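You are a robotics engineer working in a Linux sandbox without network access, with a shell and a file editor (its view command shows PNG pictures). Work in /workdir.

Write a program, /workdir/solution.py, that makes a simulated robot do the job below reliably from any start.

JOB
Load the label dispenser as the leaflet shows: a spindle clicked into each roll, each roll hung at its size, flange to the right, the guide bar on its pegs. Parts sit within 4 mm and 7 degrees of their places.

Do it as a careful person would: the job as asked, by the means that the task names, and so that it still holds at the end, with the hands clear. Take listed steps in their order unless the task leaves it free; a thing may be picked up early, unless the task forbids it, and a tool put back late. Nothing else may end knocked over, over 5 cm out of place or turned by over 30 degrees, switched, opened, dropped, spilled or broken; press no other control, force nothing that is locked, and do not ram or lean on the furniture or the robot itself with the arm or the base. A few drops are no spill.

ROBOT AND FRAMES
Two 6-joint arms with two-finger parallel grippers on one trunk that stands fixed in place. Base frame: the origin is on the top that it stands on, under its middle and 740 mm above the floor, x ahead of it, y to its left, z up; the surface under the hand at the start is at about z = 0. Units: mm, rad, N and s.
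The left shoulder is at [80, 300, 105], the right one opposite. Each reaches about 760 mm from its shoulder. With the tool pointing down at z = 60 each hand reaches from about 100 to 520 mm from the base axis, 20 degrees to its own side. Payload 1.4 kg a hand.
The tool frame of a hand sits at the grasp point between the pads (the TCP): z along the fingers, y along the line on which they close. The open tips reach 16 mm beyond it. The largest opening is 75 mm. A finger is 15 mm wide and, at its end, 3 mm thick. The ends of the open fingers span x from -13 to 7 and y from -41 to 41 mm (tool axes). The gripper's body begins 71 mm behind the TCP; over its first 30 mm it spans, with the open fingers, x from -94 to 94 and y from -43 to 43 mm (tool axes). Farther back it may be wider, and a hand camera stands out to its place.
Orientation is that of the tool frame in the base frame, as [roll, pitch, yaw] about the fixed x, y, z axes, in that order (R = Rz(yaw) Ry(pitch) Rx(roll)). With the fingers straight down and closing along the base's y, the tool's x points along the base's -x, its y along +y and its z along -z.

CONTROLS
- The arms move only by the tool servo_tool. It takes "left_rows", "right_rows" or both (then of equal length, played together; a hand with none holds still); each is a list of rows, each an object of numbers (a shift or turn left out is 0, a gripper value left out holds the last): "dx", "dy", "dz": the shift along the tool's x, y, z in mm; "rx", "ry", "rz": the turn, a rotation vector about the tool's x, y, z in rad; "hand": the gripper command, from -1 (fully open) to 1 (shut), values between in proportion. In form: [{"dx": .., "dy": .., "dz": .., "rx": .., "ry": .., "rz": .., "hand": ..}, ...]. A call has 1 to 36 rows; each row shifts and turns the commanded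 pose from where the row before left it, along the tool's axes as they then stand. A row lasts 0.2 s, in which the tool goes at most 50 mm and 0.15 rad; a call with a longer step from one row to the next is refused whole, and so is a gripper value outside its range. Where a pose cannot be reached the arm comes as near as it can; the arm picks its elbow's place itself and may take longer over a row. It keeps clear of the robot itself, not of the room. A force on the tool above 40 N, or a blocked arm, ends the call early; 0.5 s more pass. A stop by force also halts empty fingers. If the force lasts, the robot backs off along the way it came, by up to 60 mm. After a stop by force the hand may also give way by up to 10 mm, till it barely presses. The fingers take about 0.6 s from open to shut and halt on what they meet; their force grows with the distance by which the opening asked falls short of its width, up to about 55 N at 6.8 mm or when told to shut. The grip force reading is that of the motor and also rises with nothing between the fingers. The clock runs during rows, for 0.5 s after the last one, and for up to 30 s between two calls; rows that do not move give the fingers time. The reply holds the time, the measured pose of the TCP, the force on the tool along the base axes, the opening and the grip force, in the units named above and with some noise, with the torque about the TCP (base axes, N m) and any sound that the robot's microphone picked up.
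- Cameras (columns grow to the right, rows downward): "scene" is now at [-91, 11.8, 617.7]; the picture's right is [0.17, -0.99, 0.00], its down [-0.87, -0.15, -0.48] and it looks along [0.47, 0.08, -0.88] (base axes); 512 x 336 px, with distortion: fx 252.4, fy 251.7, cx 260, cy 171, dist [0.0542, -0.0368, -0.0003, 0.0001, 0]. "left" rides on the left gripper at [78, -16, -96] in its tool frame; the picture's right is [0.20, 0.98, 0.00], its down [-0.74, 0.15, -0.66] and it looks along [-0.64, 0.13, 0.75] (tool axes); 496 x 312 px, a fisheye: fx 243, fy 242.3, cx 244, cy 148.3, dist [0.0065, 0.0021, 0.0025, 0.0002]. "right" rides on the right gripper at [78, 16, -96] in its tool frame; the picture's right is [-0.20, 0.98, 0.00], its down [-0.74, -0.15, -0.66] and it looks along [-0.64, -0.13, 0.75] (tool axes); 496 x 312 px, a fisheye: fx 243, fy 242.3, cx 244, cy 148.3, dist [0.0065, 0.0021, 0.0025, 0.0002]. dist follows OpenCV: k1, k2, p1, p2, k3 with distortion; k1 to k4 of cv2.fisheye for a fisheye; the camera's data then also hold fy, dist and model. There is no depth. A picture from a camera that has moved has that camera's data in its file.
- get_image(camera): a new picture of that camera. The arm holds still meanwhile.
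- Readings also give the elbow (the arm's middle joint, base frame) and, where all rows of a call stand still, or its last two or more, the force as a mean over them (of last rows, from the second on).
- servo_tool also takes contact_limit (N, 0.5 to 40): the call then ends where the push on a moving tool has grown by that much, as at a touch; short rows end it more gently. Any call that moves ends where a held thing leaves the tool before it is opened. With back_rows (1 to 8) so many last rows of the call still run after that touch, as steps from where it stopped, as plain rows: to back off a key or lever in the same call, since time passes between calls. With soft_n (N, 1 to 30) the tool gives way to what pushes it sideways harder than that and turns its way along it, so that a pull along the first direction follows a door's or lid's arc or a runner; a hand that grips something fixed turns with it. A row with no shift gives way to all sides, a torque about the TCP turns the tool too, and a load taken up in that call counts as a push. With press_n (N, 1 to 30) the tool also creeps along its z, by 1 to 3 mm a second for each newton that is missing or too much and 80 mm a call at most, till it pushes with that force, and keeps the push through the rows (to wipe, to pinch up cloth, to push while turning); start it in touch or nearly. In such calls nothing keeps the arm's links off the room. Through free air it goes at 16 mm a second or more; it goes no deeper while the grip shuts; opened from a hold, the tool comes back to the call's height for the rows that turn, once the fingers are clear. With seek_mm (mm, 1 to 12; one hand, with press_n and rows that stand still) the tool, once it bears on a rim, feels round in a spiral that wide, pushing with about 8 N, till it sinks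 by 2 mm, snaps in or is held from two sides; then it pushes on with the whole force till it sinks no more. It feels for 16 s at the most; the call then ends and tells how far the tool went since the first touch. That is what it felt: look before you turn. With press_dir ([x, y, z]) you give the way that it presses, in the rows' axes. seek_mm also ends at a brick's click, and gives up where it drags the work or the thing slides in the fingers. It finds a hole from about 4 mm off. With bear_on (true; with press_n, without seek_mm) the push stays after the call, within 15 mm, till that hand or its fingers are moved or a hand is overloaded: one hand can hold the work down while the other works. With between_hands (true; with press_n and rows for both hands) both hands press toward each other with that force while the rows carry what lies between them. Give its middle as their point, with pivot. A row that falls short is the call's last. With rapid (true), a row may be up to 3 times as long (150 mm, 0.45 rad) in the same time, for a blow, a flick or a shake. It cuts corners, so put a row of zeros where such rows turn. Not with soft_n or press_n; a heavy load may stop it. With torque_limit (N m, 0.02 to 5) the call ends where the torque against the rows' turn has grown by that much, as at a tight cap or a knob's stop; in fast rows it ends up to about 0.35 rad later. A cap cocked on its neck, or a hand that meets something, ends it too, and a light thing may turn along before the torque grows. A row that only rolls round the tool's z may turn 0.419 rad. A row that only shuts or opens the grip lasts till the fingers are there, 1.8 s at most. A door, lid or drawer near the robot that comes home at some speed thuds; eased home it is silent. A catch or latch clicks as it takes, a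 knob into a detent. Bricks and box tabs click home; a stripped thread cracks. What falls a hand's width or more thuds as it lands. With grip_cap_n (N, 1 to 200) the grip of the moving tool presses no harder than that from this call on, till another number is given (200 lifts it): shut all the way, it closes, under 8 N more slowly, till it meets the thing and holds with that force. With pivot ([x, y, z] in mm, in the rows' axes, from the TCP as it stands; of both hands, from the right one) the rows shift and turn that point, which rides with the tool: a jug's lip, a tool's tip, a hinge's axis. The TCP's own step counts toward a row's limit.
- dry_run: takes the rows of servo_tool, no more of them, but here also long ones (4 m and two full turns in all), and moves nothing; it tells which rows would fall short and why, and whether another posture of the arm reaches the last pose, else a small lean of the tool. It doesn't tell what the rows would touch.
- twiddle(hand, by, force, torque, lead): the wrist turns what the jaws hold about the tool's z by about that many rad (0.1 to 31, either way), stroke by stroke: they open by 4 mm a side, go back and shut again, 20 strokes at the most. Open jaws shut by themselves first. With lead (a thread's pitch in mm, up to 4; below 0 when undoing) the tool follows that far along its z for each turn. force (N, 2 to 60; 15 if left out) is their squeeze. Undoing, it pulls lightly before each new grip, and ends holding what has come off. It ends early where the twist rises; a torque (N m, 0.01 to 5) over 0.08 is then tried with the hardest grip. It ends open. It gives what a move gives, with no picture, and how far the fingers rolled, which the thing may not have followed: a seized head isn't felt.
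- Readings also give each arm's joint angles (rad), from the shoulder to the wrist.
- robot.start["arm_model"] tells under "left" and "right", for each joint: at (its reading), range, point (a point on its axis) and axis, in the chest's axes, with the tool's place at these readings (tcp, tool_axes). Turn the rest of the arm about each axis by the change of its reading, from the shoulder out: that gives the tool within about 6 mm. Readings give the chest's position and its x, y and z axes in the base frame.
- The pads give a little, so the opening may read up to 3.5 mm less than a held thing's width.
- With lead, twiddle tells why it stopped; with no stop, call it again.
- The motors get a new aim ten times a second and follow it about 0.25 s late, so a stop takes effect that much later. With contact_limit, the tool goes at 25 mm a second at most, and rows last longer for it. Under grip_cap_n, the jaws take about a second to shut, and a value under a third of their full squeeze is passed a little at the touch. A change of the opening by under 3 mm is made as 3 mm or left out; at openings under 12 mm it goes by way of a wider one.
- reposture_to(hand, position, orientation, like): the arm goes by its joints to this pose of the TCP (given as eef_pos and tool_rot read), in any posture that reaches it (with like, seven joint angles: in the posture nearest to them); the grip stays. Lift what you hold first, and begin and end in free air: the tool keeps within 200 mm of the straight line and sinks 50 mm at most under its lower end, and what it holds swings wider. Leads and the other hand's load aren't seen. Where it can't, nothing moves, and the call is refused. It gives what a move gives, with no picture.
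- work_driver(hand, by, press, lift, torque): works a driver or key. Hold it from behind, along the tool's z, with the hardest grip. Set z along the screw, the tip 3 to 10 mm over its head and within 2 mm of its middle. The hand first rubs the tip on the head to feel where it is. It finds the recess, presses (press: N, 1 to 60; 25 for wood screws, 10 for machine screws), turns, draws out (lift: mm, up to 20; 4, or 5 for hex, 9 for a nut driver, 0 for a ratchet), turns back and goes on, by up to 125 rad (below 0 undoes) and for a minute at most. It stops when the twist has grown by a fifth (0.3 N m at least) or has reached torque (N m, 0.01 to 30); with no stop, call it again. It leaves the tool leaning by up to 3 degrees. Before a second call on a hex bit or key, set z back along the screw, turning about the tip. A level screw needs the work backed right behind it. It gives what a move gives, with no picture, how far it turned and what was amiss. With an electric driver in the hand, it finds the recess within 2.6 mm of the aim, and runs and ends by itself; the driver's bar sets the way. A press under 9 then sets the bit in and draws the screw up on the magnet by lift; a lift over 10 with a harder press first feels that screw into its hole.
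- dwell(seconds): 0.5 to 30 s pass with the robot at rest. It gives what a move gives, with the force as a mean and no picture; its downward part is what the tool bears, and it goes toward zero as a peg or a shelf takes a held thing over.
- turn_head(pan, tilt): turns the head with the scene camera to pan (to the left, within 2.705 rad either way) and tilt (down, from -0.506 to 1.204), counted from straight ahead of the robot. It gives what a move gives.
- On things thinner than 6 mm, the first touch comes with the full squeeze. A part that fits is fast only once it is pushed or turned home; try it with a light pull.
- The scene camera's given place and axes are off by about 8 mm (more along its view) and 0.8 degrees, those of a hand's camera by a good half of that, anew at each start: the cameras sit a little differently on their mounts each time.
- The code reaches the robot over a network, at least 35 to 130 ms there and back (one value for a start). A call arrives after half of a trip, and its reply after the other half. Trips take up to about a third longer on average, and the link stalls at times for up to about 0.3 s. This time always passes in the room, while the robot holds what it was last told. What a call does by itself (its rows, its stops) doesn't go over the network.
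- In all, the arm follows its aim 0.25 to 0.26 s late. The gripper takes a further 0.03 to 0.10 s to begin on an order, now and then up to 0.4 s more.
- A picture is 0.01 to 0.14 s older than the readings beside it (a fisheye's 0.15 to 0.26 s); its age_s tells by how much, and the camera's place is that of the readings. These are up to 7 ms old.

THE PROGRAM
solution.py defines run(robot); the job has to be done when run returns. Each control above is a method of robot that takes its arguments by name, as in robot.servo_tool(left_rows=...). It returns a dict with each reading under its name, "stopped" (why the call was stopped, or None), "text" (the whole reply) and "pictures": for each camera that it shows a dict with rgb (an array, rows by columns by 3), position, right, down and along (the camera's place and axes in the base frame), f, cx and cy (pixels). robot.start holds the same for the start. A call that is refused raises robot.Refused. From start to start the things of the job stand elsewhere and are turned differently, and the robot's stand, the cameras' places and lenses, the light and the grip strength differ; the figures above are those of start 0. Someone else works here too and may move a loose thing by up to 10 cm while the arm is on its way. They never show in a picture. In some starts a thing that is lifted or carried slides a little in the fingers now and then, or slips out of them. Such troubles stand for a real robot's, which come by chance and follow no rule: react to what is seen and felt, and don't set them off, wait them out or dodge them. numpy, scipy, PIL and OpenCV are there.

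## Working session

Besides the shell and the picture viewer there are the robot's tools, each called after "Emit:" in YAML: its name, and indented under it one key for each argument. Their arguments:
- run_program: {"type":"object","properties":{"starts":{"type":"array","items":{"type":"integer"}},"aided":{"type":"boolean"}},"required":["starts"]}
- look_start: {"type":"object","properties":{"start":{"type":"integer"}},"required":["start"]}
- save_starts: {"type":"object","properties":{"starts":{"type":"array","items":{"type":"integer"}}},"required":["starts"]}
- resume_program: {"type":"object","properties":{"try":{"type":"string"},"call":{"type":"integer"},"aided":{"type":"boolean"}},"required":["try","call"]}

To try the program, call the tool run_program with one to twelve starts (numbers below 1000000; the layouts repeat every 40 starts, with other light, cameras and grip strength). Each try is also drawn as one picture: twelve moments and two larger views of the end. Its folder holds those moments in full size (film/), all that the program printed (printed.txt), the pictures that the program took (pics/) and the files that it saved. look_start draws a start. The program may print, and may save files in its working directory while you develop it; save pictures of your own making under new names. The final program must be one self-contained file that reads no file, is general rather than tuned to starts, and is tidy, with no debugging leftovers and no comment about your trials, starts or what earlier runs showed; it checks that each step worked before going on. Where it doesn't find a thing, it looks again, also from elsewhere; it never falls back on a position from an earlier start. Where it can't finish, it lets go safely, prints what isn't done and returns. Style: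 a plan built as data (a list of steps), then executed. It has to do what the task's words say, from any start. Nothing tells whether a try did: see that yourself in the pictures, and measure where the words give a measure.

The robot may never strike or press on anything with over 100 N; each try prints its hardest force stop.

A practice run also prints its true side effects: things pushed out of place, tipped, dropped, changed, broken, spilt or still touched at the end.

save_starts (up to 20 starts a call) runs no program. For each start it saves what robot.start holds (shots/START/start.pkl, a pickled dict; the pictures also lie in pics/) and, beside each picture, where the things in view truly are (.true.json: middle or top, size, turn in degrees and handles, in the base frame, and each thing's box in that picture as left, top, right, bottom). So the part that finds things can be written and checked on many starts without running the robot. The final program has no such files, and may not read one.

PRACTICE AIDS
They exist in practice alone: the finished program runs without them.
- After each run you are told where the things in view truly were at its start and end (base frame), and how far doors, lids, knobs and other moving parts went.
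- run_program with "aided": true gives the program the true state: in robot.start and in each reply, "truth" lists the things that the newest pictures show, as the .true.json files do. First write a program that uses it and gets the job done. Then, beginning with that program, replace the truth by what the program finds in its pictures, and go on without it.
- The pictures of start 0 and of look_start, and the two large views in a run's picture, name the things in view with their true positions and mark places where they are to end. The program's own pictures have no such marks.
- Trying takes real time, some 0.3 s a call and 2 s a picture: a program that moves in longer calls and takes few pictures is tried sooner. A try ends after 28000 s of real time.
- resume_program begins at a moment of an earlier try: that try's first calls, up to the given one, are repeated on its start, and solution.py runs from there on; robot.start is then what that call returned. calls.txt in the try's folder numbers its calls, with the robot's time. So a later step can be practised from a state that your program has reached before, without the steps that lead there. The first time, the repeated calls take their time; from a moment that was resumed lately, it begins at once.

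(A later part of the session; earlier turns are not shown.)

```bash
cd /workdir && cat src/b_vision.py src/f_find.py
```

```text
# ---------------------------------------------------------------- pictures

WOOD = np.array([0.39, 0.60, 0.0])      # the desk's log red/green, log green/blue and log light

# How much a pixel speaks for a colour (1 or more: fully; -1 or less: against), from its two tints and its light.
COLOURS = {
    "desk": lambda a, b, light: np.minimum((a - 0.23) / 0.05, (b - 0.27) / 0.06),
    "orange": lambda a, b, light: np.minimum((a - 0.52) / 0.07, (b - 0.36) / 0.1),
    "red": lambda a, b, light: np.minimum((a - b - 0.15) / 0.15, (0.4 - b) / 0.12),
    "blue": lambda a, b, light: (-0.22 - a - b) / 0.15,
    "grey": lambda a, b, light: (0.3 - np.abs(a + b - 0.05)) / 0.12,
    "white": lambda a, b, light: np.minimum((0.3 - np.abs(a + b - 0.1)) / 0.12, (light + 0.35) / 0.4),
    "black": lambda a, b, light: np.minimum((0.4 - np.abs(a + b - 0.12)) / 0.15, (-0.15 - light) / 0.3),
    "pine": lambda a, b, light: np.maximum(np.minimum(np.minimum(0.27 - a, b - 0.19), 0.13 - a + 0.4 * b) / 0.04,
                                           np.minimum(np.maximum(a - b + 0.02, 0.27 - b) / 0.08, 0)),
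    "card": lambda a, b, light: (a - 0.13) / 0.08,
    "hole": lambda a, b, light: (0.1 - light) / 0.3,
}


def sample(image, uv, outside=0):
    shape = uv.shape[:-1]
    uv = uv.reshape(-1, 2).astype(np.float32)
    uv = np.vstack([uv, np.zeros((512 - len(uv) % 512, 2), np.float32)]).reshape(-1, 512, 2)
    got = cv2.remap(image, uv, None, cv2.INTER_LINEAR, borderValue=outside)
    return got.reshape((-1,) + image.shape[2:])[:int(np.prod(shape))].reshape(shape + image.shape[2:])


def camera_pose(picture):
    axes = np.column_stack([picture["right"], picture["down"], picture["along"]])
    return pose(Rotation.from_matrix(axes).as_matrix(), picture["position"])


def tones_of(picture):
    """Each pixel's two tints and its light."""
    log = np.log(cv2.GaussianBlur(np.asarray(picture["rgb"], np.float32), (0, 0), 0.6) + 8)
    return np.dstack([log[..., 0] - log[..., 1], log[..., 1] - log[..., 2], log[..., 1]])


def wood_tones(picture):
    """A sample of the tones of the desk's wood in a picture: they tell the camera's colour cast."""
    tones = tones_of(picture)[::6, ::6]
    return tones[(np.abs(tones[..., :2] - WOOD[:2]) < (0.15, 0.25)).all(-1)]


class View:
    """One picture with its lens. T is the camera's pose; depth holds how far each pixel sees unhindered."""

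    def __init__(self, picture, T, wood):
        self.T = T
        self.f = np.array([picture["f"], picture.get("fy", picture["f"])])
        self.c = np.array([picture["cx"], picture["cy"]])
        self.k = np.array(picture["dist"], float)
        self.fisheye = picture["model"] == "fisheye"
        self.rgb = cv2.GaussianBlur(np.asarray(picture["rgb"], np.float32), (0, 0), 0.6)
        self.size = np.array(self.rgb.shape[1::-1])
        self.rays = self.rays_of(np.moveaxis(np.indices(self.size), 0, -1).transpose(1, 0, 2))
        self.depth = np.pad(1e4 * (self.rays[2:-2, 2:-2, 2] > np.cos(59 * DEG)), 2).astype(np.float32)
        self.tones = np.moveaxis(tones_of(picture) - wood + WOOD, -1, 0)
        self.maps = {}

    def like(self, colour):
        if colour not in self.maps:
            self.maps[colour] = np.clip(COLOURS[colour](*self.tones), -1, 1).astype(np.float32)
        return self.maps[colour]

    def bend(self, t):
        k, t2 = self.k, t * t
        return 1 + t2 * (k[0] + t2 * (k[1] + (t2 * (k[2] + t2 * k[3]) if self.fisheye else 0)))

    def rays_of(self, uv):
        """The directions of these pixels, in the camera's frame."""
        d = (np.asarray(uv, float) - self.c) / self.f
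        t = r = np.maximum(np.linalg.norm(d, axis=-1), 1e-9)
        for _ in range(4):
            t = r / self.bend(t)
        t = t if self.fisheye else np.arctan(t)
        return np.concatenate([d * (np.sin(t) / r)[..., None], np.cos(t)[..., None]], -1)

    def pixels(self, points):
        X = apply(inv(self.T), points)
        r = np.maximum(np.hypot(X[..., 0], X[..., 1]), 1e-9)
        t = np.arctan2(r, X[..., 2])
        t = t if self.fisheye else np.tan(np.minimum(t, 1.0))
        return X[..., :2] * (t * self.bend(t) / r)[..., None] * self.f + self.c

    def shows(self, points):
        return sample(self.depth, self.pixels(points)) > np.linalg.norm(points - self.T[:3, 3], axis=-1)

    def window(self, points, border):
        uv = self.pixels(points)
        return (np.clip(uv.min(0) - border, 0, self.size).astype(int),
                np.clip(uv.max(0) + border + 1, 0, self.size).astype(int))

    def behind(self, solids, grow):
        """This view, with nothing seen behind these solids, grown by so many mm."""
        view = copy.copy(self)
        view.depth = depth = self.depth.copy()
        for solid in solids:
            c = solid.corners
            (u0, v0), (u1, v1) = self.window((c[:, None] + c[::3]).reshape(-1, 3) / 2, 6 + 2 * grow)
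            rays = self.rays[v0:v1:2, u0:u1:2]
            if rays.size:
                found = solid.moved(inv(self.T)).entry(np.zeros(3), rays.reshape(-1, 3), grow)
                found = np.where(found > 0, found, np.inf).reshape(rays.shape[:2]).repeat(2, 0).repeat(2, 1)
                depth[v0:v1, u0:u1] = np.minimum(depth[v0:v1, u0:u1], found[:v1 - v0, :u1 - u0])
        return view


def match(view, shape, T, reach, level=True):
    """Slides the shape's coloured picture at T by up to reach (mm) to where it suits best.

    Gives the area that speaks for it there, less that of its colour close around it; the share of its unhidden area
    that this is; and the pose: at the same height if level, else at the same distance from the camera."""
    eye, distance = view.T[:3, 3], apart(T, view.T)
    scale = view.f[0] / distance
    rim = int(2 + 5 * scale)
    lo, hi = view.window(apply(T, shape.corners), rim + 1)
    stride = int(np.sqrt(np.prod(hi - lo) / 2500)) + 1
    rays = view.rays[lo[1]:hi[1]:stride, lo[0]:hi[0]:stride]
    if not rays.size:
        return 0.0, 0.0, T
    local, bodies = inv(T) @ view.T, shape.solids + shape.marks
    hits = np.array([b.entry(local[:3, 3], rays.reshape(-1, 3) @ local[:3, :3].T) for b in bodies])
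    inside = np.isfinite(hits.min(0)).reshape(rays.shape[:2])
    colours = np.array([b.colour for b in bodies])[hits.argmin(0)].reshape(inside.shape)
    n = int(reach * scale) + 1
    wide = np.arange(lo[1] - n, hi[1] + n), np.arange(lo[0] - n, hi[0] + n)
    wide = np.ix_(np.clip(wide[0], 0, view.size[1] - 1), np.clip(wide[1], 0, view.size[0] - 1))
    free = (view.depth[wide] > distance - 12).astype(np.float32)

    def covered(image, mask):
        stamp = np.zeros((hi - lo)[::-1], np.float32)
        stamp[::stride, ::stride] = mask * (stride / scale) ** 2
        return cv2.matchTemplate(image, stamp, cv2.TM_CCORR)

    outside = ndimage.distance_transform_edt(~inside) * stride
    score = sum(covered(view.like(colour)[wide] * free, inside & (colours == colour)) for colour in set(colours[inside]))
    score = score - covered(np.maximum(view.like(bodies[0].colour)[wide], 0) * (view.depth[wide] > 5e3),
                            (outside > 1.5) & (outside <= rim))
    whole, steps = inside.sum() * (stride / scale) ** 2 + 1e-6, np.arange(-n, n + 1)
    v, u = np.unravel_index(np.argmax(score - 0.03 * whole * np.hypot(steps, steps[:, None]) / n), score.shape)
    ray = view.T[:3, :3] @ view.rays_of(view.pixels(T[:3, 3]) + (u - n, v - n))
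    length = (T[2, 3] - eye[2]) / ray[2] if level and ray[2] < -0.2 else distance
    share = score[v, u] / max(covered(free, inside)[v, u], 0.4 * whole)
    return float(score[v, u]), float(share), pose(T[:3, :3], eye + ray * length)


def edge_peaks(view, uv, normal, reach):
    """Offsets along the normals, and strengths from 0 to 1, of the colour steps near these pixels."""
    steps = np.arange(-reach - 1.5, reach + 1.6, 0.5)
    spots = uv[:, None] + steps[:, None] * normal[:, None]
    along = normal[:, None, ::-1] * (1, -1)
    colours = sum(sample(view.rgb, spots + k * along) for k in (-1, 0, 1)) / 3
    change, hue = colours[:, 4:] - colours[:, :-4], unit(colours[:, 2:-2] + 8)
    g = np.sqrt(9 * (change ** 2).sum(2) - 8 * (change * hue).sum(2) ** 2)   # a shadow leaves the hue as it is
    left, mid, right = g[:, :-2], g[:, 1:-1], g[:, 2:]
    peak = (mid > left) & (mid >= right)
    offsets = steps[3:-3] + 0.25 * (left - right) / np.minimum(left + right - 2 * mid, -1e-6) * peak
    contrast = mid / (colours.mean(axis=(1, 2))[:, None] + 25)
    return offsets, np.clip((contrast - 0.07) / 0.3, 0, 1) * peak * np.sqrt(mid / (g.max(1, keepdims=True) + 1e-6))


EDGE_DOUBT = 0.25       # by how many mm a thing may look larger or smaller than it is
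Fit = namedtuple("Fit", "T support seen information")


def fit(view, shape, T, spread, blurs=(3, 2, 1.4, 1, 0.8, 0.7)):
    """Lays the shape's edges on the picture's, from T on. spread (6 x 6) says how far the pose may be from T."""
    prior, start, swell = block_diag(np.linalg.inv(spread), (shape.radius / EDGE_DOUBT) ** 2), T, 0.0
    for blur in blurs:
        edges = shape.outline(apply(inv(T), view.T[:3, 3]))
        shown = view.shows(apply(T, edges[:, :3]))
        if shown.sum() < 12:
            return Fit(start, 0.0, 0.0, np.zeros((6, 6)))
        points, ways = edges[shown, :3] * (1 + swell), edges[shown, 3:]
        uv = view.pixels(apply(T, points))
        normal = unit((view.pixels(apply(T, points + 0.5 * ways)) - uv)[:, ::-1] * (1, -1))
        offsets, strength = edge_peaks(view, uv, normal, np.ceil(2.5 * blur))
        J = np.stack([((view.pixels(apply(nudge(T, d[:6]), points * (1 + d[6]))) - uv) * normal).sum(1) / d.max()
                      for d in np.diag([0.1] * 3 + [0.001] * 4)], 1)
        step = np.zeros(7)
        for _ in range(6):
            weights = strength * np.exp(-0.5 * ((offsets - (J @ step)[:, None]) / blur) ** 2)
            total = weights.sum(1)
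            trust = total / (total + 0.15)
            weighted = J.T * trust / (2 * blur) ** 2
            aim = (weights * offsets).sum(1) / (total + 1e-9)
            step = np.linalg.solve(weighted @ J + prior, weighted @ aim - prior @ np.r_[gap(T, start), swell])
        T, swell = nudge(T, step[:6]), swell + step[6]
    H = weighted @ J
    return Fit(T, float(trust.mean()), float(shown.mean()), H[:6, :6] - np.outer(H[6, :6], H[6, :6]) / (H + prior)[6, 6])


def spread(mm, degrees, axes=np.eye(4), place=None):
    """A pose's uncertainty: so many mm along, and degrees about, the axes of a frame.

    With the pose's place given, those axes run through the frame's origin, else through the pose's own."""
    effect = np.kron(np.eye(2), axes[:3, :3])
    if place is not None:
        effect[:3, 3:] = np.cross(axes[:3, :3].T, place - axes[:3, 3]).T
    return effect @ np.diag(np.r_[np.ones(3) * mm, np.ones(3) * degrees * DEG] ** 2) @ effect.T


# ---------------------------------------------------------------- finding things in a picture

CELL = 4.0
GROUND = np.moveaxis(np.mgrid[-60:760:CELL, -700:760:CELL, 0:1][..., 0], 0, -1)
LEAFLET_LEAN, LEAFLET_HEIGHT = 0.5, 275.0
POST = Drum(50, 0, 40, 560)
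STAND = [box((-250, 56), (-56, 56), (0, 32)), box((18, 102), (196, 404), (0, 8)), box((18, 102), (-404, -196), (0, 8))]
DESK = box((-900, 1200), (-1200, 1200), (-100, 0))
Sighting = namedtuple("Sighting", "score T seen")


def fences(view):
    """Solids for what bounds the desk: the leaning leaflets, the back wall and the wall on the left."""
    wood = ndimage.binary_opening((sample(view.like("desk"), view.pixels(GROUND)) > 0) & view.shows(GROUND))
    parts = ndimage.label(wood)[0]
    wood = (np.bincount(parts.ravel()) > 1500)[parts] & wood
    xs, ys = GROUND[:, 0, 0], GROUND[0, :, 1]
    foot = ndimage.grey_closing(np.maximum((wood * xs[:, None]).max(0), 400), int(110 / CELL))
    wall = np.percentile((wood * ys).max(1)[(xs > 220) & (xs < 600)], 70)
    solids = [box((foot.max() + 5, 1200), (-900, 900), (0, 900)), box((-400, 900), (wall, wall + 300), (0, 900))]
    for k in range(0, len(ys) - 6, 6):
        x = foot[k:k + 7].min()
        if x < foot.max() - 40 and ys[k] < wall - 30:
            solids.append(Solid([(x + d, y, z) for y in ys[[k, k + 6]] for d, z in (
                (0, 0), (LEAFLET_LEAN * LEAFLET_HEIGHT, LEAFLET_HEIGHT), (300, LEAFLET_HEIGHT), (300, 0))]))
    return solids


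def spots(view, colour, size, count):
    """Places over the desk where the colour stands out in a patch of about this size."""
    level = GROUND + (0, 0, BLOCK_HEIGHT + 4)
    like = np.maximum(sample(view.like(colour), view.pixels(level)), 0) * view.shows(level) * (level[..., 0] < 600)
    like = ndimage.gaussian_filter(like, size / CELL / 4) - ndimage.gaussian_filter(like, size / CELL / 2)
    peaks = (like == ndimage.maximum_filter(like, int(size / CELL))) & (like > 0.04)
    return level[peaks][np.argsort(-like[peaks])][:count]


def resting(shape, place, R, level=0.0):
    """The pose at this place in which the shape, turned by R, touches the level."""
    return pose(R, (place[0], place[1], level - (shape.corners @ R[2]).min()))


def leans(*tilts):
    """Turns that lean z by so many degrees, in so many directions."""
    return [frame((0, 0, 0), heading(a, tilt * DEG))[:3, :3] for tilt, n in tilts for a in around(n)]


def yaws(n, part=1.0):
    return [turn(a * part * EZ)[:3, :3] for a in around(n)]


FLAT = spread((12, 12, 1.2), (0.4, 0.4, 8))
LOOSE = spread((8, 8, 5), 10)


def pin_down(view, shape, T, allowed, level=True):
    """The shape fitted from T on, with a score from 0 to 1."""
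    blurs = (3, 2, 1.4, 1, 0.8, 0.7) if apart(T, view.T) < 400 else (1.5, 1, 0.8, 0.7)
    found = fit(view, shape, T, allowed, blurs)
    share = max(match(view, shape, found.T, 0, level)[1], 0)
    return Sighting(float(np.sqrt(share * found.support)), found.T, found.seen)


RESTS = {SPINDLE: [(67, 14.7), (0, 28), (0, 30)], BAR: [(0, 6), (0, PEG[2] + 6)],
         **{shape: [(0, 10), (0, 28), (90, 28)] for shape in ROLLS.values()},
         **{shape: [(0, 28), (90, SLOT_HEIGHT), (90, 28)] for shape in LOADED.values()}}     # tilt in degrees, height


def steadied(view, shape, sighting):
    """The sighting, held to a known way of resting if that suits the picture as well."""
    eye, place, axis = view.T[:3, 3], sighting.T[:3, 3], sighting.T[:3, 2]
    for tilt, height in sorted(RESTS.get(shape, ()), key=lambda rest: abs(rest[1] - place[2])):
        if abs(angle_between(axis, EZ) / DEG - tilt) < 17 and abs(place[2] - height) < 8:
            way = np.arctan2(axis[1], axis[0])
            T = frame(place + (place - eye) * (height - place[2]) / (place[2] - eye[2]), heading(way, tilt * DEG),
                      sighting.T[:3, 1])
            held = pin_down(view, shape, T, spread((6, 6, 1), (15 / shape.radius, 15 / shape.radius, 8)))
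            if held.score > sighting.score - 0.06:
                return held
    return sighting


Kind = namedtuple("Kind", "colour size turns allowed least")
KINDS = {
    DISPENSER: Kind("grey", 130, yaws(36), FLAT, 0.42),
    LOADING_BLOCK: Kind("pine", 110, yaws(24, 0.5), FLAT, 0.2),
    SPINDLE_BLOCK: Kind("pine", 110, yaws(24, 0.5), FLAT, 0.2),
    BAR: Kind("red", 120, yaws(36, 0.5), spread((12, 12, 3), (1, 1, 8)), 0.35),
    CONE: Kind("white", 36, yaws(1), FLAT, 0.55),
    DISH: Kind("grey", 56, yaws(1), FLAT, 0.6),
    SPINDLE: Kind("orange", 36, leans((0, 1), (67, 16), (135, 8)), LOOSE, 0.4),
    **{shape: Kind(colour, 56, leans((0, 1), (20, 6), (36, 10), (62, 10), (90, 12)), LOOSE, 0.45)
       for colour, shape in ROLLS.items()},
    **{shape: Kind(colour, 56, leans((0, 1), (35, 10), (90, 16), (145, 10)), LOOSE, 0.45)
       for colour, shape in LOADED.items()},
}


def find_at(view, shape, place, reach, others):
    """The shape near this place, in whichever way it rests on the desk or on the others (a Room)."""
    kind, guesses = KINDS[shape], []
    for R in kind.turns:
        start = resting(shape, place, R)
        guesses.append(match(view, shape, start, reach))
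        if kind.allowed is not FLAT and R[2, 2] > 0.99:
            guesses.append(match(view, shape, shift(0, 0, 2.5 if shape is SPINDLE else BLOCK_HEIGHT) @ start, reach))
    sightings = [Sighting(0.0, start, 0.0)]
    for _, share, T in sorted(guesses, key=lambda guess: -guess[0]):
        if share > 0.1 and len(sightings) < 5 and credible(shape, T, others):
            sightings.append(pin_down(view, shape, match(view, shape, T, 4)[2], kind.allowed))
    return max((s._replace(score=s.score * min(1, s.seen / 0.6)) for s in sightings), key=lambda s: s.score)


def credible(shape, T, others):
    """Whether the shape at T lies neither deep in one of the others nor in the air."""
    if KINDS[shape].allowed is FLAT:
        return min(s.distance(np.array([[*T[:2, 3], 4]]))[0] for s in others.solids) > 0
    standing = T[2, 2] > 0.97 and shape in (SPINDLE, *LOADED.values())
    limbs = limbs_of(shape)
    room = others.clearance([(limb, T) for limb in (limbs[:2] if standing else limbs)], 25, -99)
    return room > -7 and (room < 8 + 14 * standing or apply(T, shape.corners)[:, 2].min() < 1)


def find(view, shapes, others):
    """A sighting, or None, for each of these shapes; where two claim one place, the surer gets it."""
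    claims = [(find_at(view, shape, place, 0.55 * KINDS[shape].size, others), shape) for shape in set(shapes)
              for place in spots(view, KINDS[shape].colour, KINDS[shape].size, 20)]
    found = [None] * len(shapes)
    for new, shape in sorted(claims, key=lambda claim: -claim[0].score):
        vacant = [k for k, old in enumerate(found) if not old and shapes[k] is shape]
        if vacant and new.score > KINDS[shape].least and all(apart(new.T, old.T) > 27 for old in found if old):
            found[vacant[0]] = new
    return found
```

```bash
cd /workdir && cat src/g_cell.py src/h_calib.py
```

```text
# ---------------------------------------------------------------- the work cell: what is where

TURNS = Rotation.random(6000, random_state=0).as_matrix()
SIGHTS = np.random.default_rng(0).uniform((-0.6, -0.5, 0.8), (0.6, -0.15, 1.2), (len(TURNS), 3))
HEAD = (0.0, 1.05)
BASE_SHAPES = (DISPENSER, LOADING_BLOCK, SPINDLE_BLOCK)
INVENTORY = [("dispenser", DISPENSER), ("loading block", LOADING_BLOCK), ("spindle block", SPINDLE_BLOCK),
             ("guide bar", BAR), *((f"{colour} roll", shape) for colour, shape in ROLLS.items()),
             *[("spindle", SPINDLE), ("cone holder", CONE), ("cone dish", DISH)] * 3]
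SEARCH_PLACES = [(x, s * y) for s in (1, -1) for x, y in ((400, 100), (180, 100), (250, 300), (450, 330), (300, 500), (60, 480))]
CLUTTER = [box((190, 700), (-700, 700), (0, 55)), box((60, 190), (-190, 190), (0, 55))]    # whatever may lie about


def poses_with(points, at):
    """Tool poses in all orientations, each of which brings its point of the tool's frame to a place."""
    poses = np.tile(np.eye(4), (len(TURNS), 1, 1))
    poses[:, :3, :3], poses[:, :3, 3] = TURNS, at - (TURNS @ points[..., None])[..., 0]
    return poses


class Cell:
    """The two arms, the cameras and all that is known to stand around them."""

    def __init__(self, robot):
        self.robot = robot
        self.arms = {side: Arm(robot, side) for side in BASES}
        self.things, self.fences = [Thing(*entry) for entry in INVENTORY], []
        self.head_error, self.subjects = np.eye(4), ()       # subjects: the things being worked on
        self.calibrated = self.checked = False
        self.woods = {camera: wood_tones(picture) for camera, picture in robot.start["pictures"].items()}

    def __getitem__(self, name):
        return next(thing for thing in self.things if thing.name == name)

    def other(self, arm):
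        return next(a for a in self.arms.values() if a is not arm)

    def holder(self, thing):
        return next((arm for arm in self.arms.values() if arm.load is thing), None)

    def solids(self, *but):
        """Of the things at rest."""
        return [s for thing in self.things if thing not in but and not self.holder(thing) for s in thing.solids()]

    def room(self, *but, extra=()):
        return Room([DESK, POST, *STAND, *self.fences, *self.solids(*but), *extra])

    def go(self, arm, q, margin=15.0):
        """Takes the arm to a posture, round whatever is in the way."""
        other = self.other(arm)
        extra = other.solids() + solids_of([(limb, other.T @ at) for limb, at in other.burden()])
        arm.move(route(arm, q, self.room(extra=extra + CLUTTER), margin))

    def park(self, arm):
        if np.abs(arm.q - HOME).max() > 0.1:
            self.go(arm, HOME)

    def rest(self):
        reply = self.robot.dwell(seconds=0.6)
        for arm in self.arms.values():
            arm.read(reply)

    def snap(self, camera):
        self.rest()
        picture = self.robot.get_image(camera=camera)["pictures"][camera]
        self.woods[camera] = np.vstack([self.woods[camera], wood_tones(picture)])
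        return Shot(camera, picture, {side: (arm.q, arm.width) for side, arm in self.arms.items()})

    def eye(self, shot):
        if shot.camera == "scene":
            return camera_pose(shot.picture) @ self.head_error
        arm = self.arms[shot.camera]
        return arm.frames(shot.arms[arm.side][0])[4] @ arm.mount

    def view(self, shot):
        """The picture, as far as the robot itself and the fences leave it free."""
        view = View(shot.picture, self.eye(shot), np.median(self.woods[shot.camera], axis=0))
        for side, arm in self.arms.items():
            solids = arm.solids(*shot.arms[side])
            view = view.behind(solids[-len(ARM):], 8).behind(solids[:-len(ARM)], 1 if side == shot.camera else 2)
        return view.behind(STAND, 8).behind(self.fences, 0)

    def look(self, camera):
        return self.view(self.snap(camera))

    def viewpoints(self, arm, target, distance):
        """Postures from which the hand's camera sees the target over the fingers, and how good each view is."""
        rays = unit(SIGHTS * (1, 1, 0) + EZ) @ arm.mount[:3, :3].T
        postures = arm.solve(poses_with(arm.mount[:3, 3] + distance * SIGHTS[:, 2:] * rays, target))
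        slopes = -(TURNS[:, 2] * rays).sum(1)
        good = (arm.leeway(postures) > 0.08) & (slopes > 0.55)
        return postures[good], (slopes - 0.3 * SIGHTS[:, 0] ** 2)[good]

    def peer(self, arm, target, distance, unlike=()):
        """Brings the hand's camera over the target, to another place than the postures in unlike."""
        postures, slopes = self.viewpoints(arm, target, distance)
        cost = np.linalg.norm((postures - arm.q) * EFFORT, axis=1) - 6 * slopes
        for q in unlike:
            cost += 4 * (np.linalg.norm(postures - q, axis=1) < 0.9)
        other = self.other(arm).solids()
        room = self.room(extra=other + CLUTTER)
        for q in postures[np.argsort(cost)]:
            eye = (arm.frames(q)[4] @ arm.mount)[:3, 3]
            if (arm.clearance(q, room, OPEN, arm.burden(), 16, 15) > 15
                    and all(s.entry(eye, (target - eye)[None], 10)[0] > 1 for s in arm.solids(q)[-len(ARM):] + other)):
                return self.go(arm, q)
        raise Trouble(f"the {arm.side} camera cannot be brought over the place")

    def unhidden(self, view, *things):
        """The view of these things, as far as the others leave it free."""
        held = [(limb, arm.T @ at) for arm in self.arms.values() if arm.load not in things for limb, at in arm.burden()]
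        return view.behind(self.solids(*things), -1).behind(solids_of(held), 2)

    def supports(self, *things):
        """What these things may rest on, and cannot lie in."""
        flat = KINDS[things[0].shape].allowed is FLAT
        return Room([POST, *STAND, *self.fences,
                     *self.solids(*things, *(t for t in self.things if flat and t.shape not in BASE_SHAPES))])

    def carries(self, base, rider):
        if base.shape not in BASE_SHAPES or rider.T is None or rider.T[2, 3] < 15 or self.holder(rider):
            return False
        place, corners = apply(inv(base.T), rider.T[:3, 3])[:2], base.shape.corners[:, :2]
        return ((corners.min(0) < place) & (place < corners.max(0))).all()

    def settle(self, thing, T):
        """Notes a new pose; what rests on the thing goes along."""
        T = aligned(thing.shape, T, thing.T)
        for rider in [rider for rider in self.things if self.carries(thing, rider)]:
            rider.T = T @ inv(thing.T) @ rider.T
        level = KINDS[thing.shape].allowed is LOOSE and T[2, 2] > np.cos(5 * DEG)
        thing.T = frame(T[:3, 3], EZ, T[:3, 1]) if level else T

    def search(self, view, things):
        """Looks for these things all over the view."""
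        flat = [[thing] for thing in things if thing.shape in (*BASE_SHAPES, BAR)]
        small = [thing for thing in things if [thing] not in flat]
        for thing in things:
            thing.T, thing.near = None, False
        for group in flat + [small] * bool(small) + [group for group in flat if small]:
            found = find(self.unhidden(view, *group), [thing.shape for thing in group], self.supports(*group))
            for thing, sighting in zip(group, found):
                thing.T = sighting.T if sighting else thing.T
        for thing in small:
            if thing.T is not None:
                self.sight(view, thing)

    def sight(self, view, thing):
        """Measures a resting thing near its known place; tells whether it was made out there."""
        shape, kind, start = thing.shape, KINDS[thing.shape], thing.T
        view = self.unhidden(view, thing)
        if kind.allowed is FLAT:
            start = resting(shape, start[:, 3], frame(start[:3, 3], EZ, start[:3, 1])[:3, :3])
        starts = [start, match(view, shape, start, 14)[2]]
        best = max((pin_down(view, shape, T, kind.allowed) for T in starts), key=lambda s: s.score)
        if best.score < 0.5 or not thing.near:
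            rival = find_at(view, shape, start[:3, 3], 30, self.supports(thing))
            best = rival if rival.score > best.score + 0.15 * thing.near else best
        best = steadied(view, shape, best)
        if thing.near and kind.allowed is not FLAT:
            kept = pin_down(view, shape, start, spread(1.5, 30 / shape.radius))
            best = kept if kept.score > best.score - 0.04 else best
        seen = best.score > kind.least
        if seen:
            self.settle(thing, best.T)
            thing.near = apart(view.T, best.T) < 330 and best.score > kind.least + 0.1 * (not thing.near)
        trace(*[] if 'cone' in thing.name else ["  sight"], thing.name, best.score, best.T[:3, 3], round(angle_between(best.T[:3, 2], EZ) / DEG), lambda: err(thing, best.T))
        return seen

    def shown(self, view, thing):
        """Which part of the thing the view would show."""
        points = apply(thing.T, thing.shape.outline(apply(inv(thing.T), view.T[:3, 3]))[:, :3])
        return self.unhidden(view, thing).shows(points).mean()

    def vanished(self, view, thing):
        """Whether the view shows the thing's place without it."""
        return self.shown(view, thing) > 0.5 and match(self.unhidden(view, thing), thing.shape, thing.T, 9)[1] < 0.15

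    def watch(self, arm, target):
        """Looks with the hand's camera: measures what the hand holds, the target, and what lies around it."""
        view = self.look(arm.side)
        if arm.load:
            self.measure(view, arm)
        nearby = [thing for thing in self.things if thing.T is not None and not self.holder(thing)
                  and apart(thing.T, target.T) < (220 if thing.shape in BASE_SHAPES else 130)]
        for thing in nearby:
            if thing is target or self.vanished(view, thing) or self.carries(thing, target):
                if not self.sight(view, thing) and thing is target:
                    thing.near = False
                    raise Trouble(f"the {thing.name} is not where it was")
            elif not thing.near and self.shown(view, thing) > 0.6:
                self.sight(view, thing)
        return view

    def measure(self, view, holder):
        """How the held thing sits between the holder's fingers; it may have slid, or swung about their pads."""
        shape, start = holder.load.shape, holder.T @ holder.grip.T
        view, pad = self.unhidden(view, holder.load), holder.T @ shift(*PAD)

        def fitted(T):
            return pin_down(view, shape, T, spread((4, 1.5, 4), (1, 3 if shape is BAR else 8, 1), pad, T[:3, 3]), False)

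        swung = sorted((match(view, shape, pad @ turn(a * DEG * EY) @ inv(pad) @ start, 10, False)
                        for a in range(-96, 97, 12)), key=lambda guess: -guess[0])
        best = max(map(fitted, (start, match(view, shape, start, 8, False)[2])), key=lambda s: s.score)
        for rival in (fitted(T) for _, _, T in swung[:4] if best.score < 0.75):
            best = rival if rival.score > best.score + 0.08 else best
        T = inv(holder.T) @ aligned(shape, best.T, start)
        trace("  in hand", best.score, gap(T, holder.grip.T) * [1, 1, 1, 57, 57, 57], lambda: err(holder.load, best.T))
        if best.score < 0.45:
            raise Trouble(f"the {holder.load.name} is not made out in the {holder.side} hand")
        holder.grip = Grip(T, holder.grip.width)

    def survey(self):
        """Checks all resting things from the head, and searches for those that are gone."""
        for arm in self.arms.values():
            self.park(arm)
        view = self.look("scene")
        for base in self.things[:len(BASE_SHAPES)]:
            if base.T is not None and not self.still_there(view, base):
                old = base.T
                self.search(view, [base])
                new, base.T = base.T, old
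                self.settle(base, old if new is None else new)
        self.search(view, [thing for thing in self.things if not self.holder(thing) and (
            thing.T is None or not (thing.shape in BASE_SHAPES or self.still_there(view, thing)))])

    def still_there(self, view, thing):
        old, near = thing.T, thing.near
        if self.shown(view, thing) < 0.5 or (near and self.carries(self["dispenser"], thing)):
            return near or not thing.failures
        seen = self.sight(view, thing)
        if seen and near and apart(old, thing.T) < 9:
            self.settle(thing, old)
            thing.near = True
        return seen

    def hunt(self, thing):
        """Looks for the thing from the head, then with the hands all over the desk."""
        self.survey()
        for x, y in SEARCH_PLACES:
            arm = self.arms["left" if y > 0 else "right"]
            if thing.T is None:
                self.park(self.other(arm))
                with suppress(Trouble):
                    self.peer(arm, np.array([x, y, 0]), 330)
                    self.search(self.look(arm.side), [thing])
        if thing.T is None:
            raise Trouble(f"the {thing.name} is not to be found")

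    def inspect(self, thing, riders=()):
        """Has the nearer hand look at the thing, and at those that ride on it, from close by."""
        free = [arm for arm in self.arms.values() if not arm.load] or list(self.arms.values())
        arm = min(free, key=lambda a: norm(thing.T[:3, 3] - BASES[a.side]))
        self.park(self.other(arm))
        self.peer(arm, thing.T[:3, 3], 260 if thing.shape in (*BASE_SHAPES, BAR) else 200, thing.viewed[-2:])
        thing.viewed.append(arm.q)
        view = self.watch(arm, thing)
        for rider in riders:
            rider.near = rider.T is not None and self.sight(view, rider)

    def confirm(self, *things):
        """Takes a close look at the first of these things that needs one; tells whether there was such a one."""
        for thing in things:
            if not thing.near and not self.holder(thing):
                if thing.T is None:
                    self.hunt(thing)
                self.inspect(thing)
                return True
        return False


Shot = namedtuple("Shot", "camera picture arms")


# ---------------------------------------------------------------- learning how arms and cameras err

CALIBRATION_VIEWS = 7
ARM_ERRORS = np.r_[[2 * DEG] * 6, [4] * 3, [0.5 * DEG] * 3, [2.5] * 3, [0.7 * DEG] * 2]     # joints, camera, base
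HEAD_ERRORS, PLACE_ERRORS = np.r_[6, 6, 10, [0.8 * DEG] * 3], np.array([50, 50, 0.2])


def catch(view, T, reach):
    """The dispenser's fit where it may be up to reach (mm) and some degrees from T."""
    starts = [nudge(T, np.r_[0, 0, 0, 0, 0, yaw * DEG]) for yaw in ((0, -3, 3, -6, 6, -9, 9) if reach > 20 else (0,))]
    return max((fit(view, DISPENSER, match(view, DISPENSER, start, reach, False)[2], spread(12, 5),
                    (5, 4, 3, 2, 1.4, 1, 0.8, 0.7)) for start in starts), key=lambda f: f.support)


class Calibration:
    """Errors of joints, bases and camera mounts under which all pictures agree on where the dispenser stood."""

    def __init__(self, cell):
        self.cell, self.records, self.places, self.x = cell, [], [], np.zeros(2 * len(ARM_ERRORS) + 6)
        self.nominal = [(arm, arm.mount, arm.first) for arm in cell.arms.values()]

    def new_place(self):
        T = self.cell["dispenser"].T
        self.places.append(resting(DISPENSER, T[:, 3], frame(T[:3, 3], EZ, T[:3, 1])[:3, :3]))
        self.x = np.r_[self.x, 0, 0, 0]

    def adopt(self, x):
        """Puts these errors into effect, and gives the dispenser's places."""
        *parts, head, shifts = np.split(x, np.cumsum([len(ARM_ERRORS)] * 2 + [6]))
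        for (arm, mount, first), part in zip(self.nominal, parts):
            arm.offsets, camera, base = np.split(part * ARM_ERRORS, (6, 12))
            arm.mount, arm.footing = nudge(mount, camera), turn((*base[3:], 0))
            arm.footing[:3, 3] = links(arm.side, first)[4][:3, 3] - arm.frames(first)[4][:3, 3] + base[:3]
        self.cell.head_error = nudge(np.eye(4), head * HEAD_ERRORS)
        return [nudge(T, np.r_[dx, dy, 0, 0, 0, yaw])
                for T, (dx, dy, yaw) in zip(self.places, shifts.reshape(-1, 3) * PLACE_ERRORS)]

    def misses(self, x):
        places = self.adopt(x)
        misses = [weight @ gap(self.cell.eye(shot) @ seen, places[k]) for shot, k, seen, weight in self.records]
        return np.concatenate([x] + [miss / (1 + miss @ miss / 60) ** 0.25 for miss in misses])

    def solve(self):
        result = least_squares(self.misses, self.x, max_nfev=15)
        self.x = result.x
        self.cell["dispenser"].T = self.adopt(self.x)[-1]
        return result.cost

    def add(self, shot, reach):
        """Takes the picture in if it shows the dispenser, in keeping with the others."""
        view = self.cell.view(shot)
        found = catch(view, self.cell["dispenser"].T, reach)
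        trace(shot.camera, found.support, found.seen, gap(found.T, self.cell["dispenser"].T) * [1, 1, 1, 57, 57, 57])
        if found.support < 0.52 or found.seen < 0.45:
            return False
        doubt = np.linalg.inv(found.information) + spread(0.3, 0.1)
        before = self.misses(self.x) @ self.misses(self.x) / 2
        self.records.append((shot, len(self.places) - 1, inv(view.T) @ found.T,
                             np.linalg.cholesky(np.linalg.inv(doubt)).T))
        if self.solve() < before + 40:
            return True
        self.records.pop()
        self.solve()
        return False

    def tour(self, arm):
        """Has the hand look at the dispenser from postures far apart; tells whether enough pictures were good."""
        cell, good, used = self.cell, 0, []
        room = cell.room(extra=CLUTTER)
        postures, worth = cell.viewpoints(arm, apply(cell["dispenser"].T, (0, -10, 30)), 255)
        merit = worth.copy()
        while good < CALIBRATION_VIEWS and len(used) < good + 3 and merit.max() > 0:
            k, margin = int(np.argmax(merit)), 45 if good < 2 else 25
            merit[k] = 0
            if arm.clearance(postures[k], room, OPEN, (), margin + 1, margin) > margin:
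                arm.move(route(arm, postures[k], room, margin))
                good += self.add(cell.snap(arm.side), 60 if good < 4 else 18)
                used.append(postures[k])
                distances = np.linalg.norm((postures[:, None] - used) * (1, 1, 1, 1, 1, 0.6), axis=2).min(1)
                merit = (merit > 0) * distances * worth
        arm.move(route(arm, HOME, room, 25))
        return good >= CALIBRATION_VIEWS

    def overlook(self):
        """Finds the dispenser from the head; tells whether it has been moved."""
        cell, dispenser = self.cell, self.cell["dispenser"]
        shot, old = cell.snap("scene"), dispenser.T
        cell.search(cell.view(shot), [dispenser])
        if dispenser.T is None:
            dispenser.T = old
            raise Trouble("the dispenser is not to be seen")
        moved = old is None or differs(old, dispenser.T, 6, 2)
        if moved:
            self.new_place()
        self.add(shot, 10)
        return moved


def calibrate(cell):
    calibration = Calibration(cell)
    calibration.overlook()
    for arm in cell.arms.values():
        for _ in range(4):
            kept = list(calibration.records)
            complete = calibration.tour(arm)
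            toured = calibration.records[len(kept):]
            if not calibration.overlook() and complete:
                break
            calibration.records = [record for record in calibration.records if all(record is not r for r in toured)]
            calibration.solve()
        else:
            raise Trouble(f"the {arm.side} camera does not make out the dispenser")
    trace(lambda: calibration.x[:34].reshape(2, -1) * ARM_ERRORS * np.where(ARM_ERRORS < 1, 57, 1))
    trace(lambda: np.linalg.norm(calibration.misses(calibration.x)[len(calibration.x):].reshape(-1, 6), axis=1))
```

```bash
cd /workdir && cat src/i_grips.py src/j_skills.py
```

```text
# ---------------------------------------------------------------- ways to hold things and to pass them on

BACK, LIFT = 60.0, 60.0         # from how far a hand closes in; how far it lifts what it takes
PAD, DEEP_PAD = (-0.5, 0, 9), (-3, 0, 2)
SPINS = np.array([turn(a * EZ) for a in around(24)])


def round_grips(shape, holds):
    """Grips from all sides. A hold: the places along the axis, of which the first that leaves the hand off the rest of
    the thing is taken, the width there, the point on the pads, and a cost."""
    room, grips = Room(shape.solids), []
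    for (places, width, pad, cost), tilt in itertools.product(holds, range(-180, 180, 15)):
        end_on = shape is SPINDLE and 10 < tilt % 180 < 65      # the hand's camera looks along the axis
        for z in places:
            T = shift(*pad) @ turn((180 - tilt) * DEG * EY) @ shift(0, 0, -z)
            if room.clearance(hand_limbs("left", inv(T), width + 5), 2, 1.4) > 1.4:
                grips.append(Grip(T, width, cost + 0.15 * (tilt % 90 > 0) + 0.15 * (tilt % 30 > 0) + 0.8 * end_on))
                break
    return grips


@lru_cache(maxsize=None)
def grips_of(shape):
    rim = [((0,), 56, DEEP_PAD, 0), ((0,), 56, PAD, 0.3), ((3,), 56, PAD, 0.7)]
    upper, lower = np.arange(19.8, 23.5, 0.8), -np.arange(17.5, 21, 0.8)
    if shape is BAR:        # at a hole, where the fingers pass the hanging rolls
        return [Grip(shift(1, 0, 16) @ turn((180 + tilt) * DEG * EY) @ shift(x, 0, 4.2 - 6 * abs(np.sin(tilt * DEG))), 14,
                     abs(tilt) / 300 + 0.35 * (x > 0)) for x, tilts in ((108, (22, 30, 40)), (-107, (8, 0, -10, -20, -30))) for tilt in tilts]
    if shape is SPINDLE:
        return round_grips(shape, [(upper, 11.6, PAD, 0), (lower, 11.6, PAD, 0.2), ((-1, -2, -3, -4), 22.6, PAD, 0),
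                                   ((9.8,), 40, PAD, 1)])
    if shape in ROLLS.values():
        return round_grips(shape, rim + [((6,), 56, PAD, 1.3), ((-3,), 56, PAD, 0.7)])
    return round_grips(shape, rim + [(upper + SEATED, 11.6, PAD, 0), (lower - SEATED, 11.6, PAD, 0.2)])


def spins_of(shape, step=1):
    return SPINS[::12 if shape is BAR else step]


Stance = namedtuple("Stance", "cost arm grip T")


def stance(arm, shape, T, grip, opening, room):
    """The best tool pose for taking up, or letting go of, a thing at T with this grip; None if there is none."""
    poses = T @ spins_of(shape) @ inv(grip.T)
    paths = [poses, poses @ shift(0, 0, -25), poses @ shift(0, 0, -BACK), shift(0, 0, 25) @ poses, shift(0, 0, LIFT) @ poses]
    postures = arm.solve(np.array(paths))
    leeways = arm.leeway(postures).min(0)
    costs = grip.cost + 3 * (1 + poses[:, 2, 2]) + 4 * poses[:, 2, 1] ** 2 + 0.04 / np.maximum(leeways, 1e-3)
    best = None
    for k in sorted(np.flatnonzero(leeways > 0.02), key=lambda k: costs[k]):
        if best and costs[k] + 0.5 > best.cost:
            break
        free = 8.0
        for step, width in enumerate([opening] * 3 + [grip.width] * 3):
            if free > 1.2:
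                free = arm.clearance(postures[step % 5, k], room, width, (), free, 1.2)
        if free > 1.2 and (not best or costs[k] + 4 / free < best.cost):
            best = Stance(costs[k] + 4 / free, arm, grip, poses[k])
    return best


def ways_to_take(cell, thing):
    """Stances, the best first; after troubles with the thing, others get their chance."""
    room, chance = cell.room(thing), np.random.default_rng(thing.failures)
    takes = filter(None, (stance(arm, thing.shape, thing.T, grip, grip.opening, room)
                          for grip in grips_of(thing.shape) for arm in cell.arms.values() if not arm.load))
    takes = [take._replace(cost=take.cost + chance.uniform(0, thing.failures / 2)) for take in takes]
    return sorted(takes, key=lambda take: take.cost)


@lru_cache(maxsize=None)
def handshakes(side, shape, held, taken):
    """Poses of the taker's tool in the giver's frame in which the two hands stay apart, each with its gap."""
    if shape is not BAR and (held.T[2, :3] @ taken.T[2, :3] > 0.9 or abs(held.T[2, 2] + taken.T[2, 2]) > 1.75):
        return []
    taker = next(s for s in BASES if s != side)
    giver = Room(solids_of(hand_limbs(side, np.eye(4), held.width) + hand_limbs(side, np.eye(4), held.release)[-6:]))
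    found = []
    for between in held.T @ spins_of(shape, 2) @ inv(taken.T):
        free = 12.0 if between[2, 2] < 0.35 or shape is BAR else 0
        for T, width in ((between, taken.width), (between, taken.opening), (between @ shift(0, 0, -30), taken.opening),
                         (shift(0, 0, 20) @ between, taken.width), (shift(0, 0, 45) @ between, taken.width)):
            if free > 3:
                free = giver.clearance(hand_limbs(taker, T, width), free, 3)
        if free > 3:
            found.append((free, between))
    return found


MEETING_PLACES = np.array([(300, 0, 170), (250, 0, 230), (350, 0, 200), (300, 70, 190), (300, -70, 190)])
PASS_COST = 3.0
Meeting = namedtuple("Meeting", "cost giver posture taken between")


class Planner:
    """Finds the fewest passes from hand to hand after which a thing can be put where it is to go."""

    def __init__(self, cell, thing, goal):
        self.cell, self.thing, self.goal, self.room = cell, thing, goal, cell.room(thing)
        self.wide = cell.room(thing, extra=CLUTTER)
        for name in ("ending", "onward", "offers", "meeting"):
            setattr(self, name, lru_cache(maxsize=None)(getattr(self, name)))

    def ending(self, arm, grip):
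        """How this grip puts the thing down."""
        return stance(arm, self.thing.shape, self.goal.pose(), grip, grip.release, self.room)

    def offers(self, arm, grip):
        """Tool poses and postures in which the arm can hold the thing out."""
        poses = np.vstack([poses_with(grip.T[:3, 3], place) for place in MEETING_PLACES])
        poses = poses[arm.leeway(arm.solve(poses)) > 0.12]
        poses = poses[arm.leeway(arm.solve(poses @ shift(0, 0, -BACK))) > 0.05]
        return poses, arm.solve(poses)

    def meeting(self, giver, held, taken):
        taker, options = self.cell.other(giver), []
        for free, between in handshakes(giver.side, self.thing.shape, held, taken):
            poses, postures = self.offers(giver, held)
            ends, starts = taker.solve(poses @ between), taker.solve(poses @ between @ shift(0, 0, -BACK))
            leeways = np.minimum(np.minimum(taker.leeway(ends), taker.leeway(starts) + 0.05), giver.leeway(postures))
            effort = np.linalg.norm((postures - giver.q) * EFFORT, axis=1) + np.linalg.norm((ends - HOME) * EFFORT, axis=1)
            options += [(PASS_COST / 2 + taken.cost + 8 / free + 0.1 / leeways[k] + 0.2 * effort[k], postures[k], ends[k], starts[k], between)
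                        for k in np.flatnonzero(leeways > 0.1)]
        for cost, posture, end, start, between in sorted(options, key=lambda option: option[0])[:25]:
            solids, eye = giver.solids(posture, held.width), (taker.frames(start)[4] @ taker.mount)[:3, 3]
            middle = (giver.frames(posture)[4] @ held.T)[:3, 3]
            if (giver.clearance(posture, self.wide, held.release, (), 16, 15) > 15
                    and all(taker.clearance(q, self.wide, taken.opening, (), 16, 15) > 15 for q in (end, start))
                    and taker.clearance(end, Room(solids[-len(ARM):]), taken.opening, (), 11, 10) > 10
                    and all(s.entry(eye, (middle - eye)[None])[0] > 0.93 for s in solids)):
                return Meeting(cost, giver, posture, taken, between)

    def onward(self, arm, grip, passes):
        """The cost of getting the thing down from this grip with so many passes, and the first step; or None."""
        if not passes:
            return self.ending(arm, grip) and (self.ending(arm, grip).cost, self.ending(arm, grip))
        takers = [(self.onward(self.cell.other(arm), g, passes - 1), g) for g in grips_of(self.thing.shape)
                  if g.cost < 0.5 and handshakes(arm.side, self.thing.shape, grip, g)]
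        best = None
        for rest, taken in sorted((t for t in takers if t[0]), key=lambda t: t[0][0]):
            meeting = not (best and rest[0] + 1 > best[0]) and self.meeting(arm, grip, taken)
            if meeting and (not best or rest[0] + meeting.cost < best[0]):
                best = rest[0] + meeting.cost, meeting
        return best

    def next_step(self):
        """A stance in which to take the thing up or put it down, or a meeting in which to pass it on."""
        thing, holder, ways = self.thing, self.cell.holder(self.thing), []
        takes = [] if holder else ways_to_take(self.cell, thing)
        for passes in range(4):
            if holder:
                ways += filter(None, [self.onward(holder, holder.grip, passes)])
            rests = ((take, self.onward(take.arm, take.grip, passes)) for take in takes)
            ways += itertools.islice(((take.cost + rest[0], take) for take, rest in rests if rest), 4)
            if ways and (passes or min(cost for cost, _ in ways) < 3 + PASS_COST):
                return min(ways, key=lambda way: way[0])[1]
        raise Trouble(f"no grip serves to move the {thing.name}")


# ---------------------------------------------------------------- taking, passing and putting

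CIRCLES = (1.5, 2.5, 3.5, 4.5)      # radii on which a thing is rubbed round when it does not go in


class Goal:
    """A pose on a base. The thing enters it from so far above, and may drop the last few mm into it."""

    def __init__(self, base, local, entry, drop=0.0):
        self.base, self.local, self.entry, self.drop = base, shift(0, 0, drop) @ local, entry - drop, drop

    def pose(self):
        return self.base.T @ self.local


def hover(cell, arm, T):
    """Brings the tool to T, with the other arm out of the way."""
    cell.park(cell.other(arm))
    if differs(arm.T, T, 8, 4):
        cell.go(arm, arm.solve(T))


def back_off(arm):
    arm.glide(arm.T @ shift(0, 0, -BACK), pace=22)


def grasp(arm, thing, grip, T):
    """From behind T along the fingers to T; shuts them there."""
    arm.glide(T @ shift(0, 0, -26), 1.5, 20)
    arm.glide(T @ shift(0, 0, -10))
    arrived = arm.glide(T, 1.1) < 4
    if arrived:
        arm.send([{"hand": 1}, {}])
    trace("  shut", arm.side, arm.width)
    if not (arrived and arm.holds(grip)):
        arm.open_to(grip.opening)
        back_off(arm)
        raise Trouble(f"the {arm.side} hand " + (f"missed the {thing.name}" if arrived else "is held back"))
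    arm.load, arm.grip = thing, grip


def let_go(arm):
    width, arm.load = arm.grip.release, None
    arm.open_to(width)
    back_off(arm)


def take(cell, thing, take):
    """Grasps a resting thing; tells whether it lay as planned for."""
    arm, planned = take.arm, thing.T
    arm.open_to(take.grip.opening)
    hover(cell, arm, take.T @ shift(0, 0, -BACK))
    cell.watch(arm, thing)
    if differs(thing.T, planned, 5, 9):
        return False
    T = thing.T @ inv(planned) @ take.T
    grasp(arm, thing, take.grip, T)
    return True


def lift(cell, arm):
    arm.glide(shift(0, 0, 20) @ arm.T, pace=8)
    arm.glide(shift(0, 0, LIFT - 20) @ arm.T, pace=20)
    cell.measure(cell.look(arm.side), arm)


def pass_on(cell, thing, meeting):
    giver, taker = meeting.giver, cell.other(meeting.giver)
    cell.park(taker)
    cell.go(giver, meeting.posture)
    taker.open_to(meeting.taken.opening)
    planned = giver.T @ meeting.between
    cell.go(taker, taker.solve(planned @ shift(0, 0, -BACK)))
    cell.measure(cell.look(giver.side), giver)
    view, start = cell.unhidden(cell.look(taker.side), thing), giver.T @ giver.grip.T
    seen = max((pin_down(view, thing.shape, T, spread(2.5, 1.5), False)
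                for T in (start, match(view, thing.shape, start, 8, False)[2])), key=lambda s: s.score)
    T = aligned(thing.shape, seen.T, planned @ meeting.taken.T) @ inv(meeting.taken.T)
    trace("  pass", seen.score, gap(seen.T, start) * [1, 1, 1, 57, 57, 57], gap(T, planned) * [1, 1, 1, 57, 57, 57])
    if seen.score < 0.4 or differs(T, planned, 8, 9):
        raise Trouble(f"the {thing.name} is not held out as planned")
    grasp(taker, thing, meeting.taken, T)
    let_go(giver)
    cell.measure(cell.look(taker.side), taker)
    cell.park(giver)


def lower(arm, T):
    """Down to T in short steps; gives the height that is left where the thing meets something first."""
    left, stalls = arm.T[2, 3] - T[2, 3], 0
    while left > 1.3 and stalls < 2:
        arm.glide(shift(0, 0, max(left - 8, -0.5)) @ T, pace=6)
        before, left = left, arm.T[2, 3] - T[2, 3]
        stalls = stalls + 1 if before - left < 0.25 * min(before, 8) else 0
        trace("   lower", gap(arm.T, T)[:3], arm.force)
    return left


def feel_in(arm, T):
    """Down to T, with a light rub round wherever the thing bears on a rim; gives the height that is left."""
    left = lower(arm, T)
    for radius in CIRCLES:
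        if left > 3:
            arm.move([arm.solve(pose(None, radius * heading(a) + (left - 8) * EZ) @ T) for a in around(8)], pace=6)
            trace("   circle", radius, gap(arm.T, T)[:3], arm.force)
            left = lower(arm, T)
    return left


def thread(arm, T):
    """Puts the bar's hole between the fingers on its peg, then sweeps the far end over the other peg till it is caught."""
    end = np.sign(inv(arm.grip.T)[0, 3])
    hole = T @ arm.grip.T @ shift(end * PEG[0], 0, -6)

    def tipped(height, rise, swing=0.0):
        return shift(0, 0, height) @ hole @ turn(swing * DEG * EZ) @ turn(end * rise * DEG * EY) @ inv(hole) @ T

    arm.glide(tipped(23, 3), 0.8)
    left = feel_in(arm, tipped(9, 3))
    if left > 3:
        return left + 9
    swings = []
    for swing in (0, 1.6, -1.6, 1.6, -2.4, 2.4, -1.6, 1.6):
        arm.move([arm.solve(tipped(9, 0, swing))], pace=2)
        swings.append((swing, gap(arm.T, T)[5] / DEG))
        trace("   swept", swings[-1], gap(arm.T, T)[:3])
        if len(swings) > 2:
            told, done = np.abs(np.subtract(*swings[-2:]))
            if told - done > 1.5:
                arm.glide(tipped(9, 0))
                return lower(arm, T)
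    return 18


def put(cell, thing, goal, ending):
    """Sets the held thing down at its goal, still in the grip; tells whether all stood as planned for."""
    arm = ending.arm
    hover(cell, arm, shift(0, 0, LIFT) @ ending.T)
    for height in (goal.entry + 3, goal.entry)[goal.entry < 20:]:
        cell.watch(arm, goal.base)
        T = aligned(thing.shape, goal.pose(), arm.T @ arm.grip.T) @ inv(arm.grip.T)
        if differs(T, ending.T, 6, 5):
            return False
        arm.glide(shift(0, 0, height) @ T, 0.7 if height == goal.entry else None)
    left = (thread if thing.shape is BAR else feel_in)(arm, T)
    if left > 3:
        arm.glide(shift(0, 0, LIFT) @ T)
        raise Trouble(f"the {thing.name} stops {left:.0f} mm above its place")
    thing.T = aligned(thing.shape, shift(0, 0, -goal.drop) @ goal.pose(), arm.T @ arm.grip.T)
    thing.near = True
    return True


def set_aside(cell, arm):
    """Lays what the hand holds on a free spot of the desk, as low as it goes."""
    thing, grip = arm.load, arm.grip
    hand = np.vstack([apply(T, limb.points) for limb, T in hand_limbs(arm.side, np.eye(4), grip.release)])
    turns = TURNS[TURNS[:, 2, 2] < -0.4]
    heights = np.maximum(2 - (turns[:, 2] @ apply(grip.T, thing.shape.corners).T).min(1), 5 - (turns[:, 2] @ hand.T).min(1))
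    lowest = np.argsort(heights + turns[:, 2] @ grip.T[:3, 3])[:40]
    places = sorted(itertools.product(range(150, 460, 30), range(-450, 460, 30)), key=lambda p: norm(p - arm.T[:2, 3]))
    room, others = cell.room(thing), Room([POST, *STAND, *cell.fences, *cell.solids(thing)])
    for margin, k, place in itertools.product((30, 10), lowest, places):
        T = pose(turns[k], (*place, heights[k]))
        postures = arm.solve(np.array([T, shift(0, 0, LIFT) @ T, T @ shift(0, 0, -BACK)]))
        if (arm.leeway(postures).min() > 0.05
                and others.clearance([(limb, T @ at) for limb, at in arm.burden()], margin + 1, margin) > margin
                and all(arm.clearance(q, room, grip.release, (), 4, 3) > 3 for q in postures)):
            hover(cell, arm, shift(0, 0, LIFT) @ T)
            arm.glide(shift(0, 0, 25) @ T)
            lower(arm, T)
            thing.T, thing.near = arm.T @ grip.T, False
            return let_go(arm)
    raise Trouble(f"there is no room to lay the {thing.name} down")


def empty_hands(cell, but=None):
    for arm in cell.arms.values():
        if arm.load not in (None, but):
            set_aside(cell, arm)


def clear_away(cell, thing):
    empty_hands(cell)
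    if not cell.confirm(thing):
        takes = ways_to_take(cell, thing)
        if not takes:
            raise Trouble(f"the {thing.name} is in the way")
        if take(cell, thing, takes[0]):
            lift(cell, takes[0].arm)
            set_aside(cell, takes[0].arm)


def advance(cell, thing, goal):
    """Does the next part of getting the thing to its goal: a look, a grasp, a pass or the setting down."""
    empty_hands(cell, thing)
    cell.subjects = thing, goal.base
    if cell.confirm(goal.base, thing):
        return
    step = Planner(cell, thing, goal).next_step()
    trace(thing.name, lambda: say(cell, thing, step))
    if isinstance(step, Meeting):
        pass_on(cell, thing, step)
    elif not cell.holder(thing):
        if take(cell, thing, step):
            lift(cell, step.arm)
    elif put(cell, thing, goal, step):
        let_go(step.arm)
        with suppress(Trouble):
            cell.watch(step.arm, thing)
```

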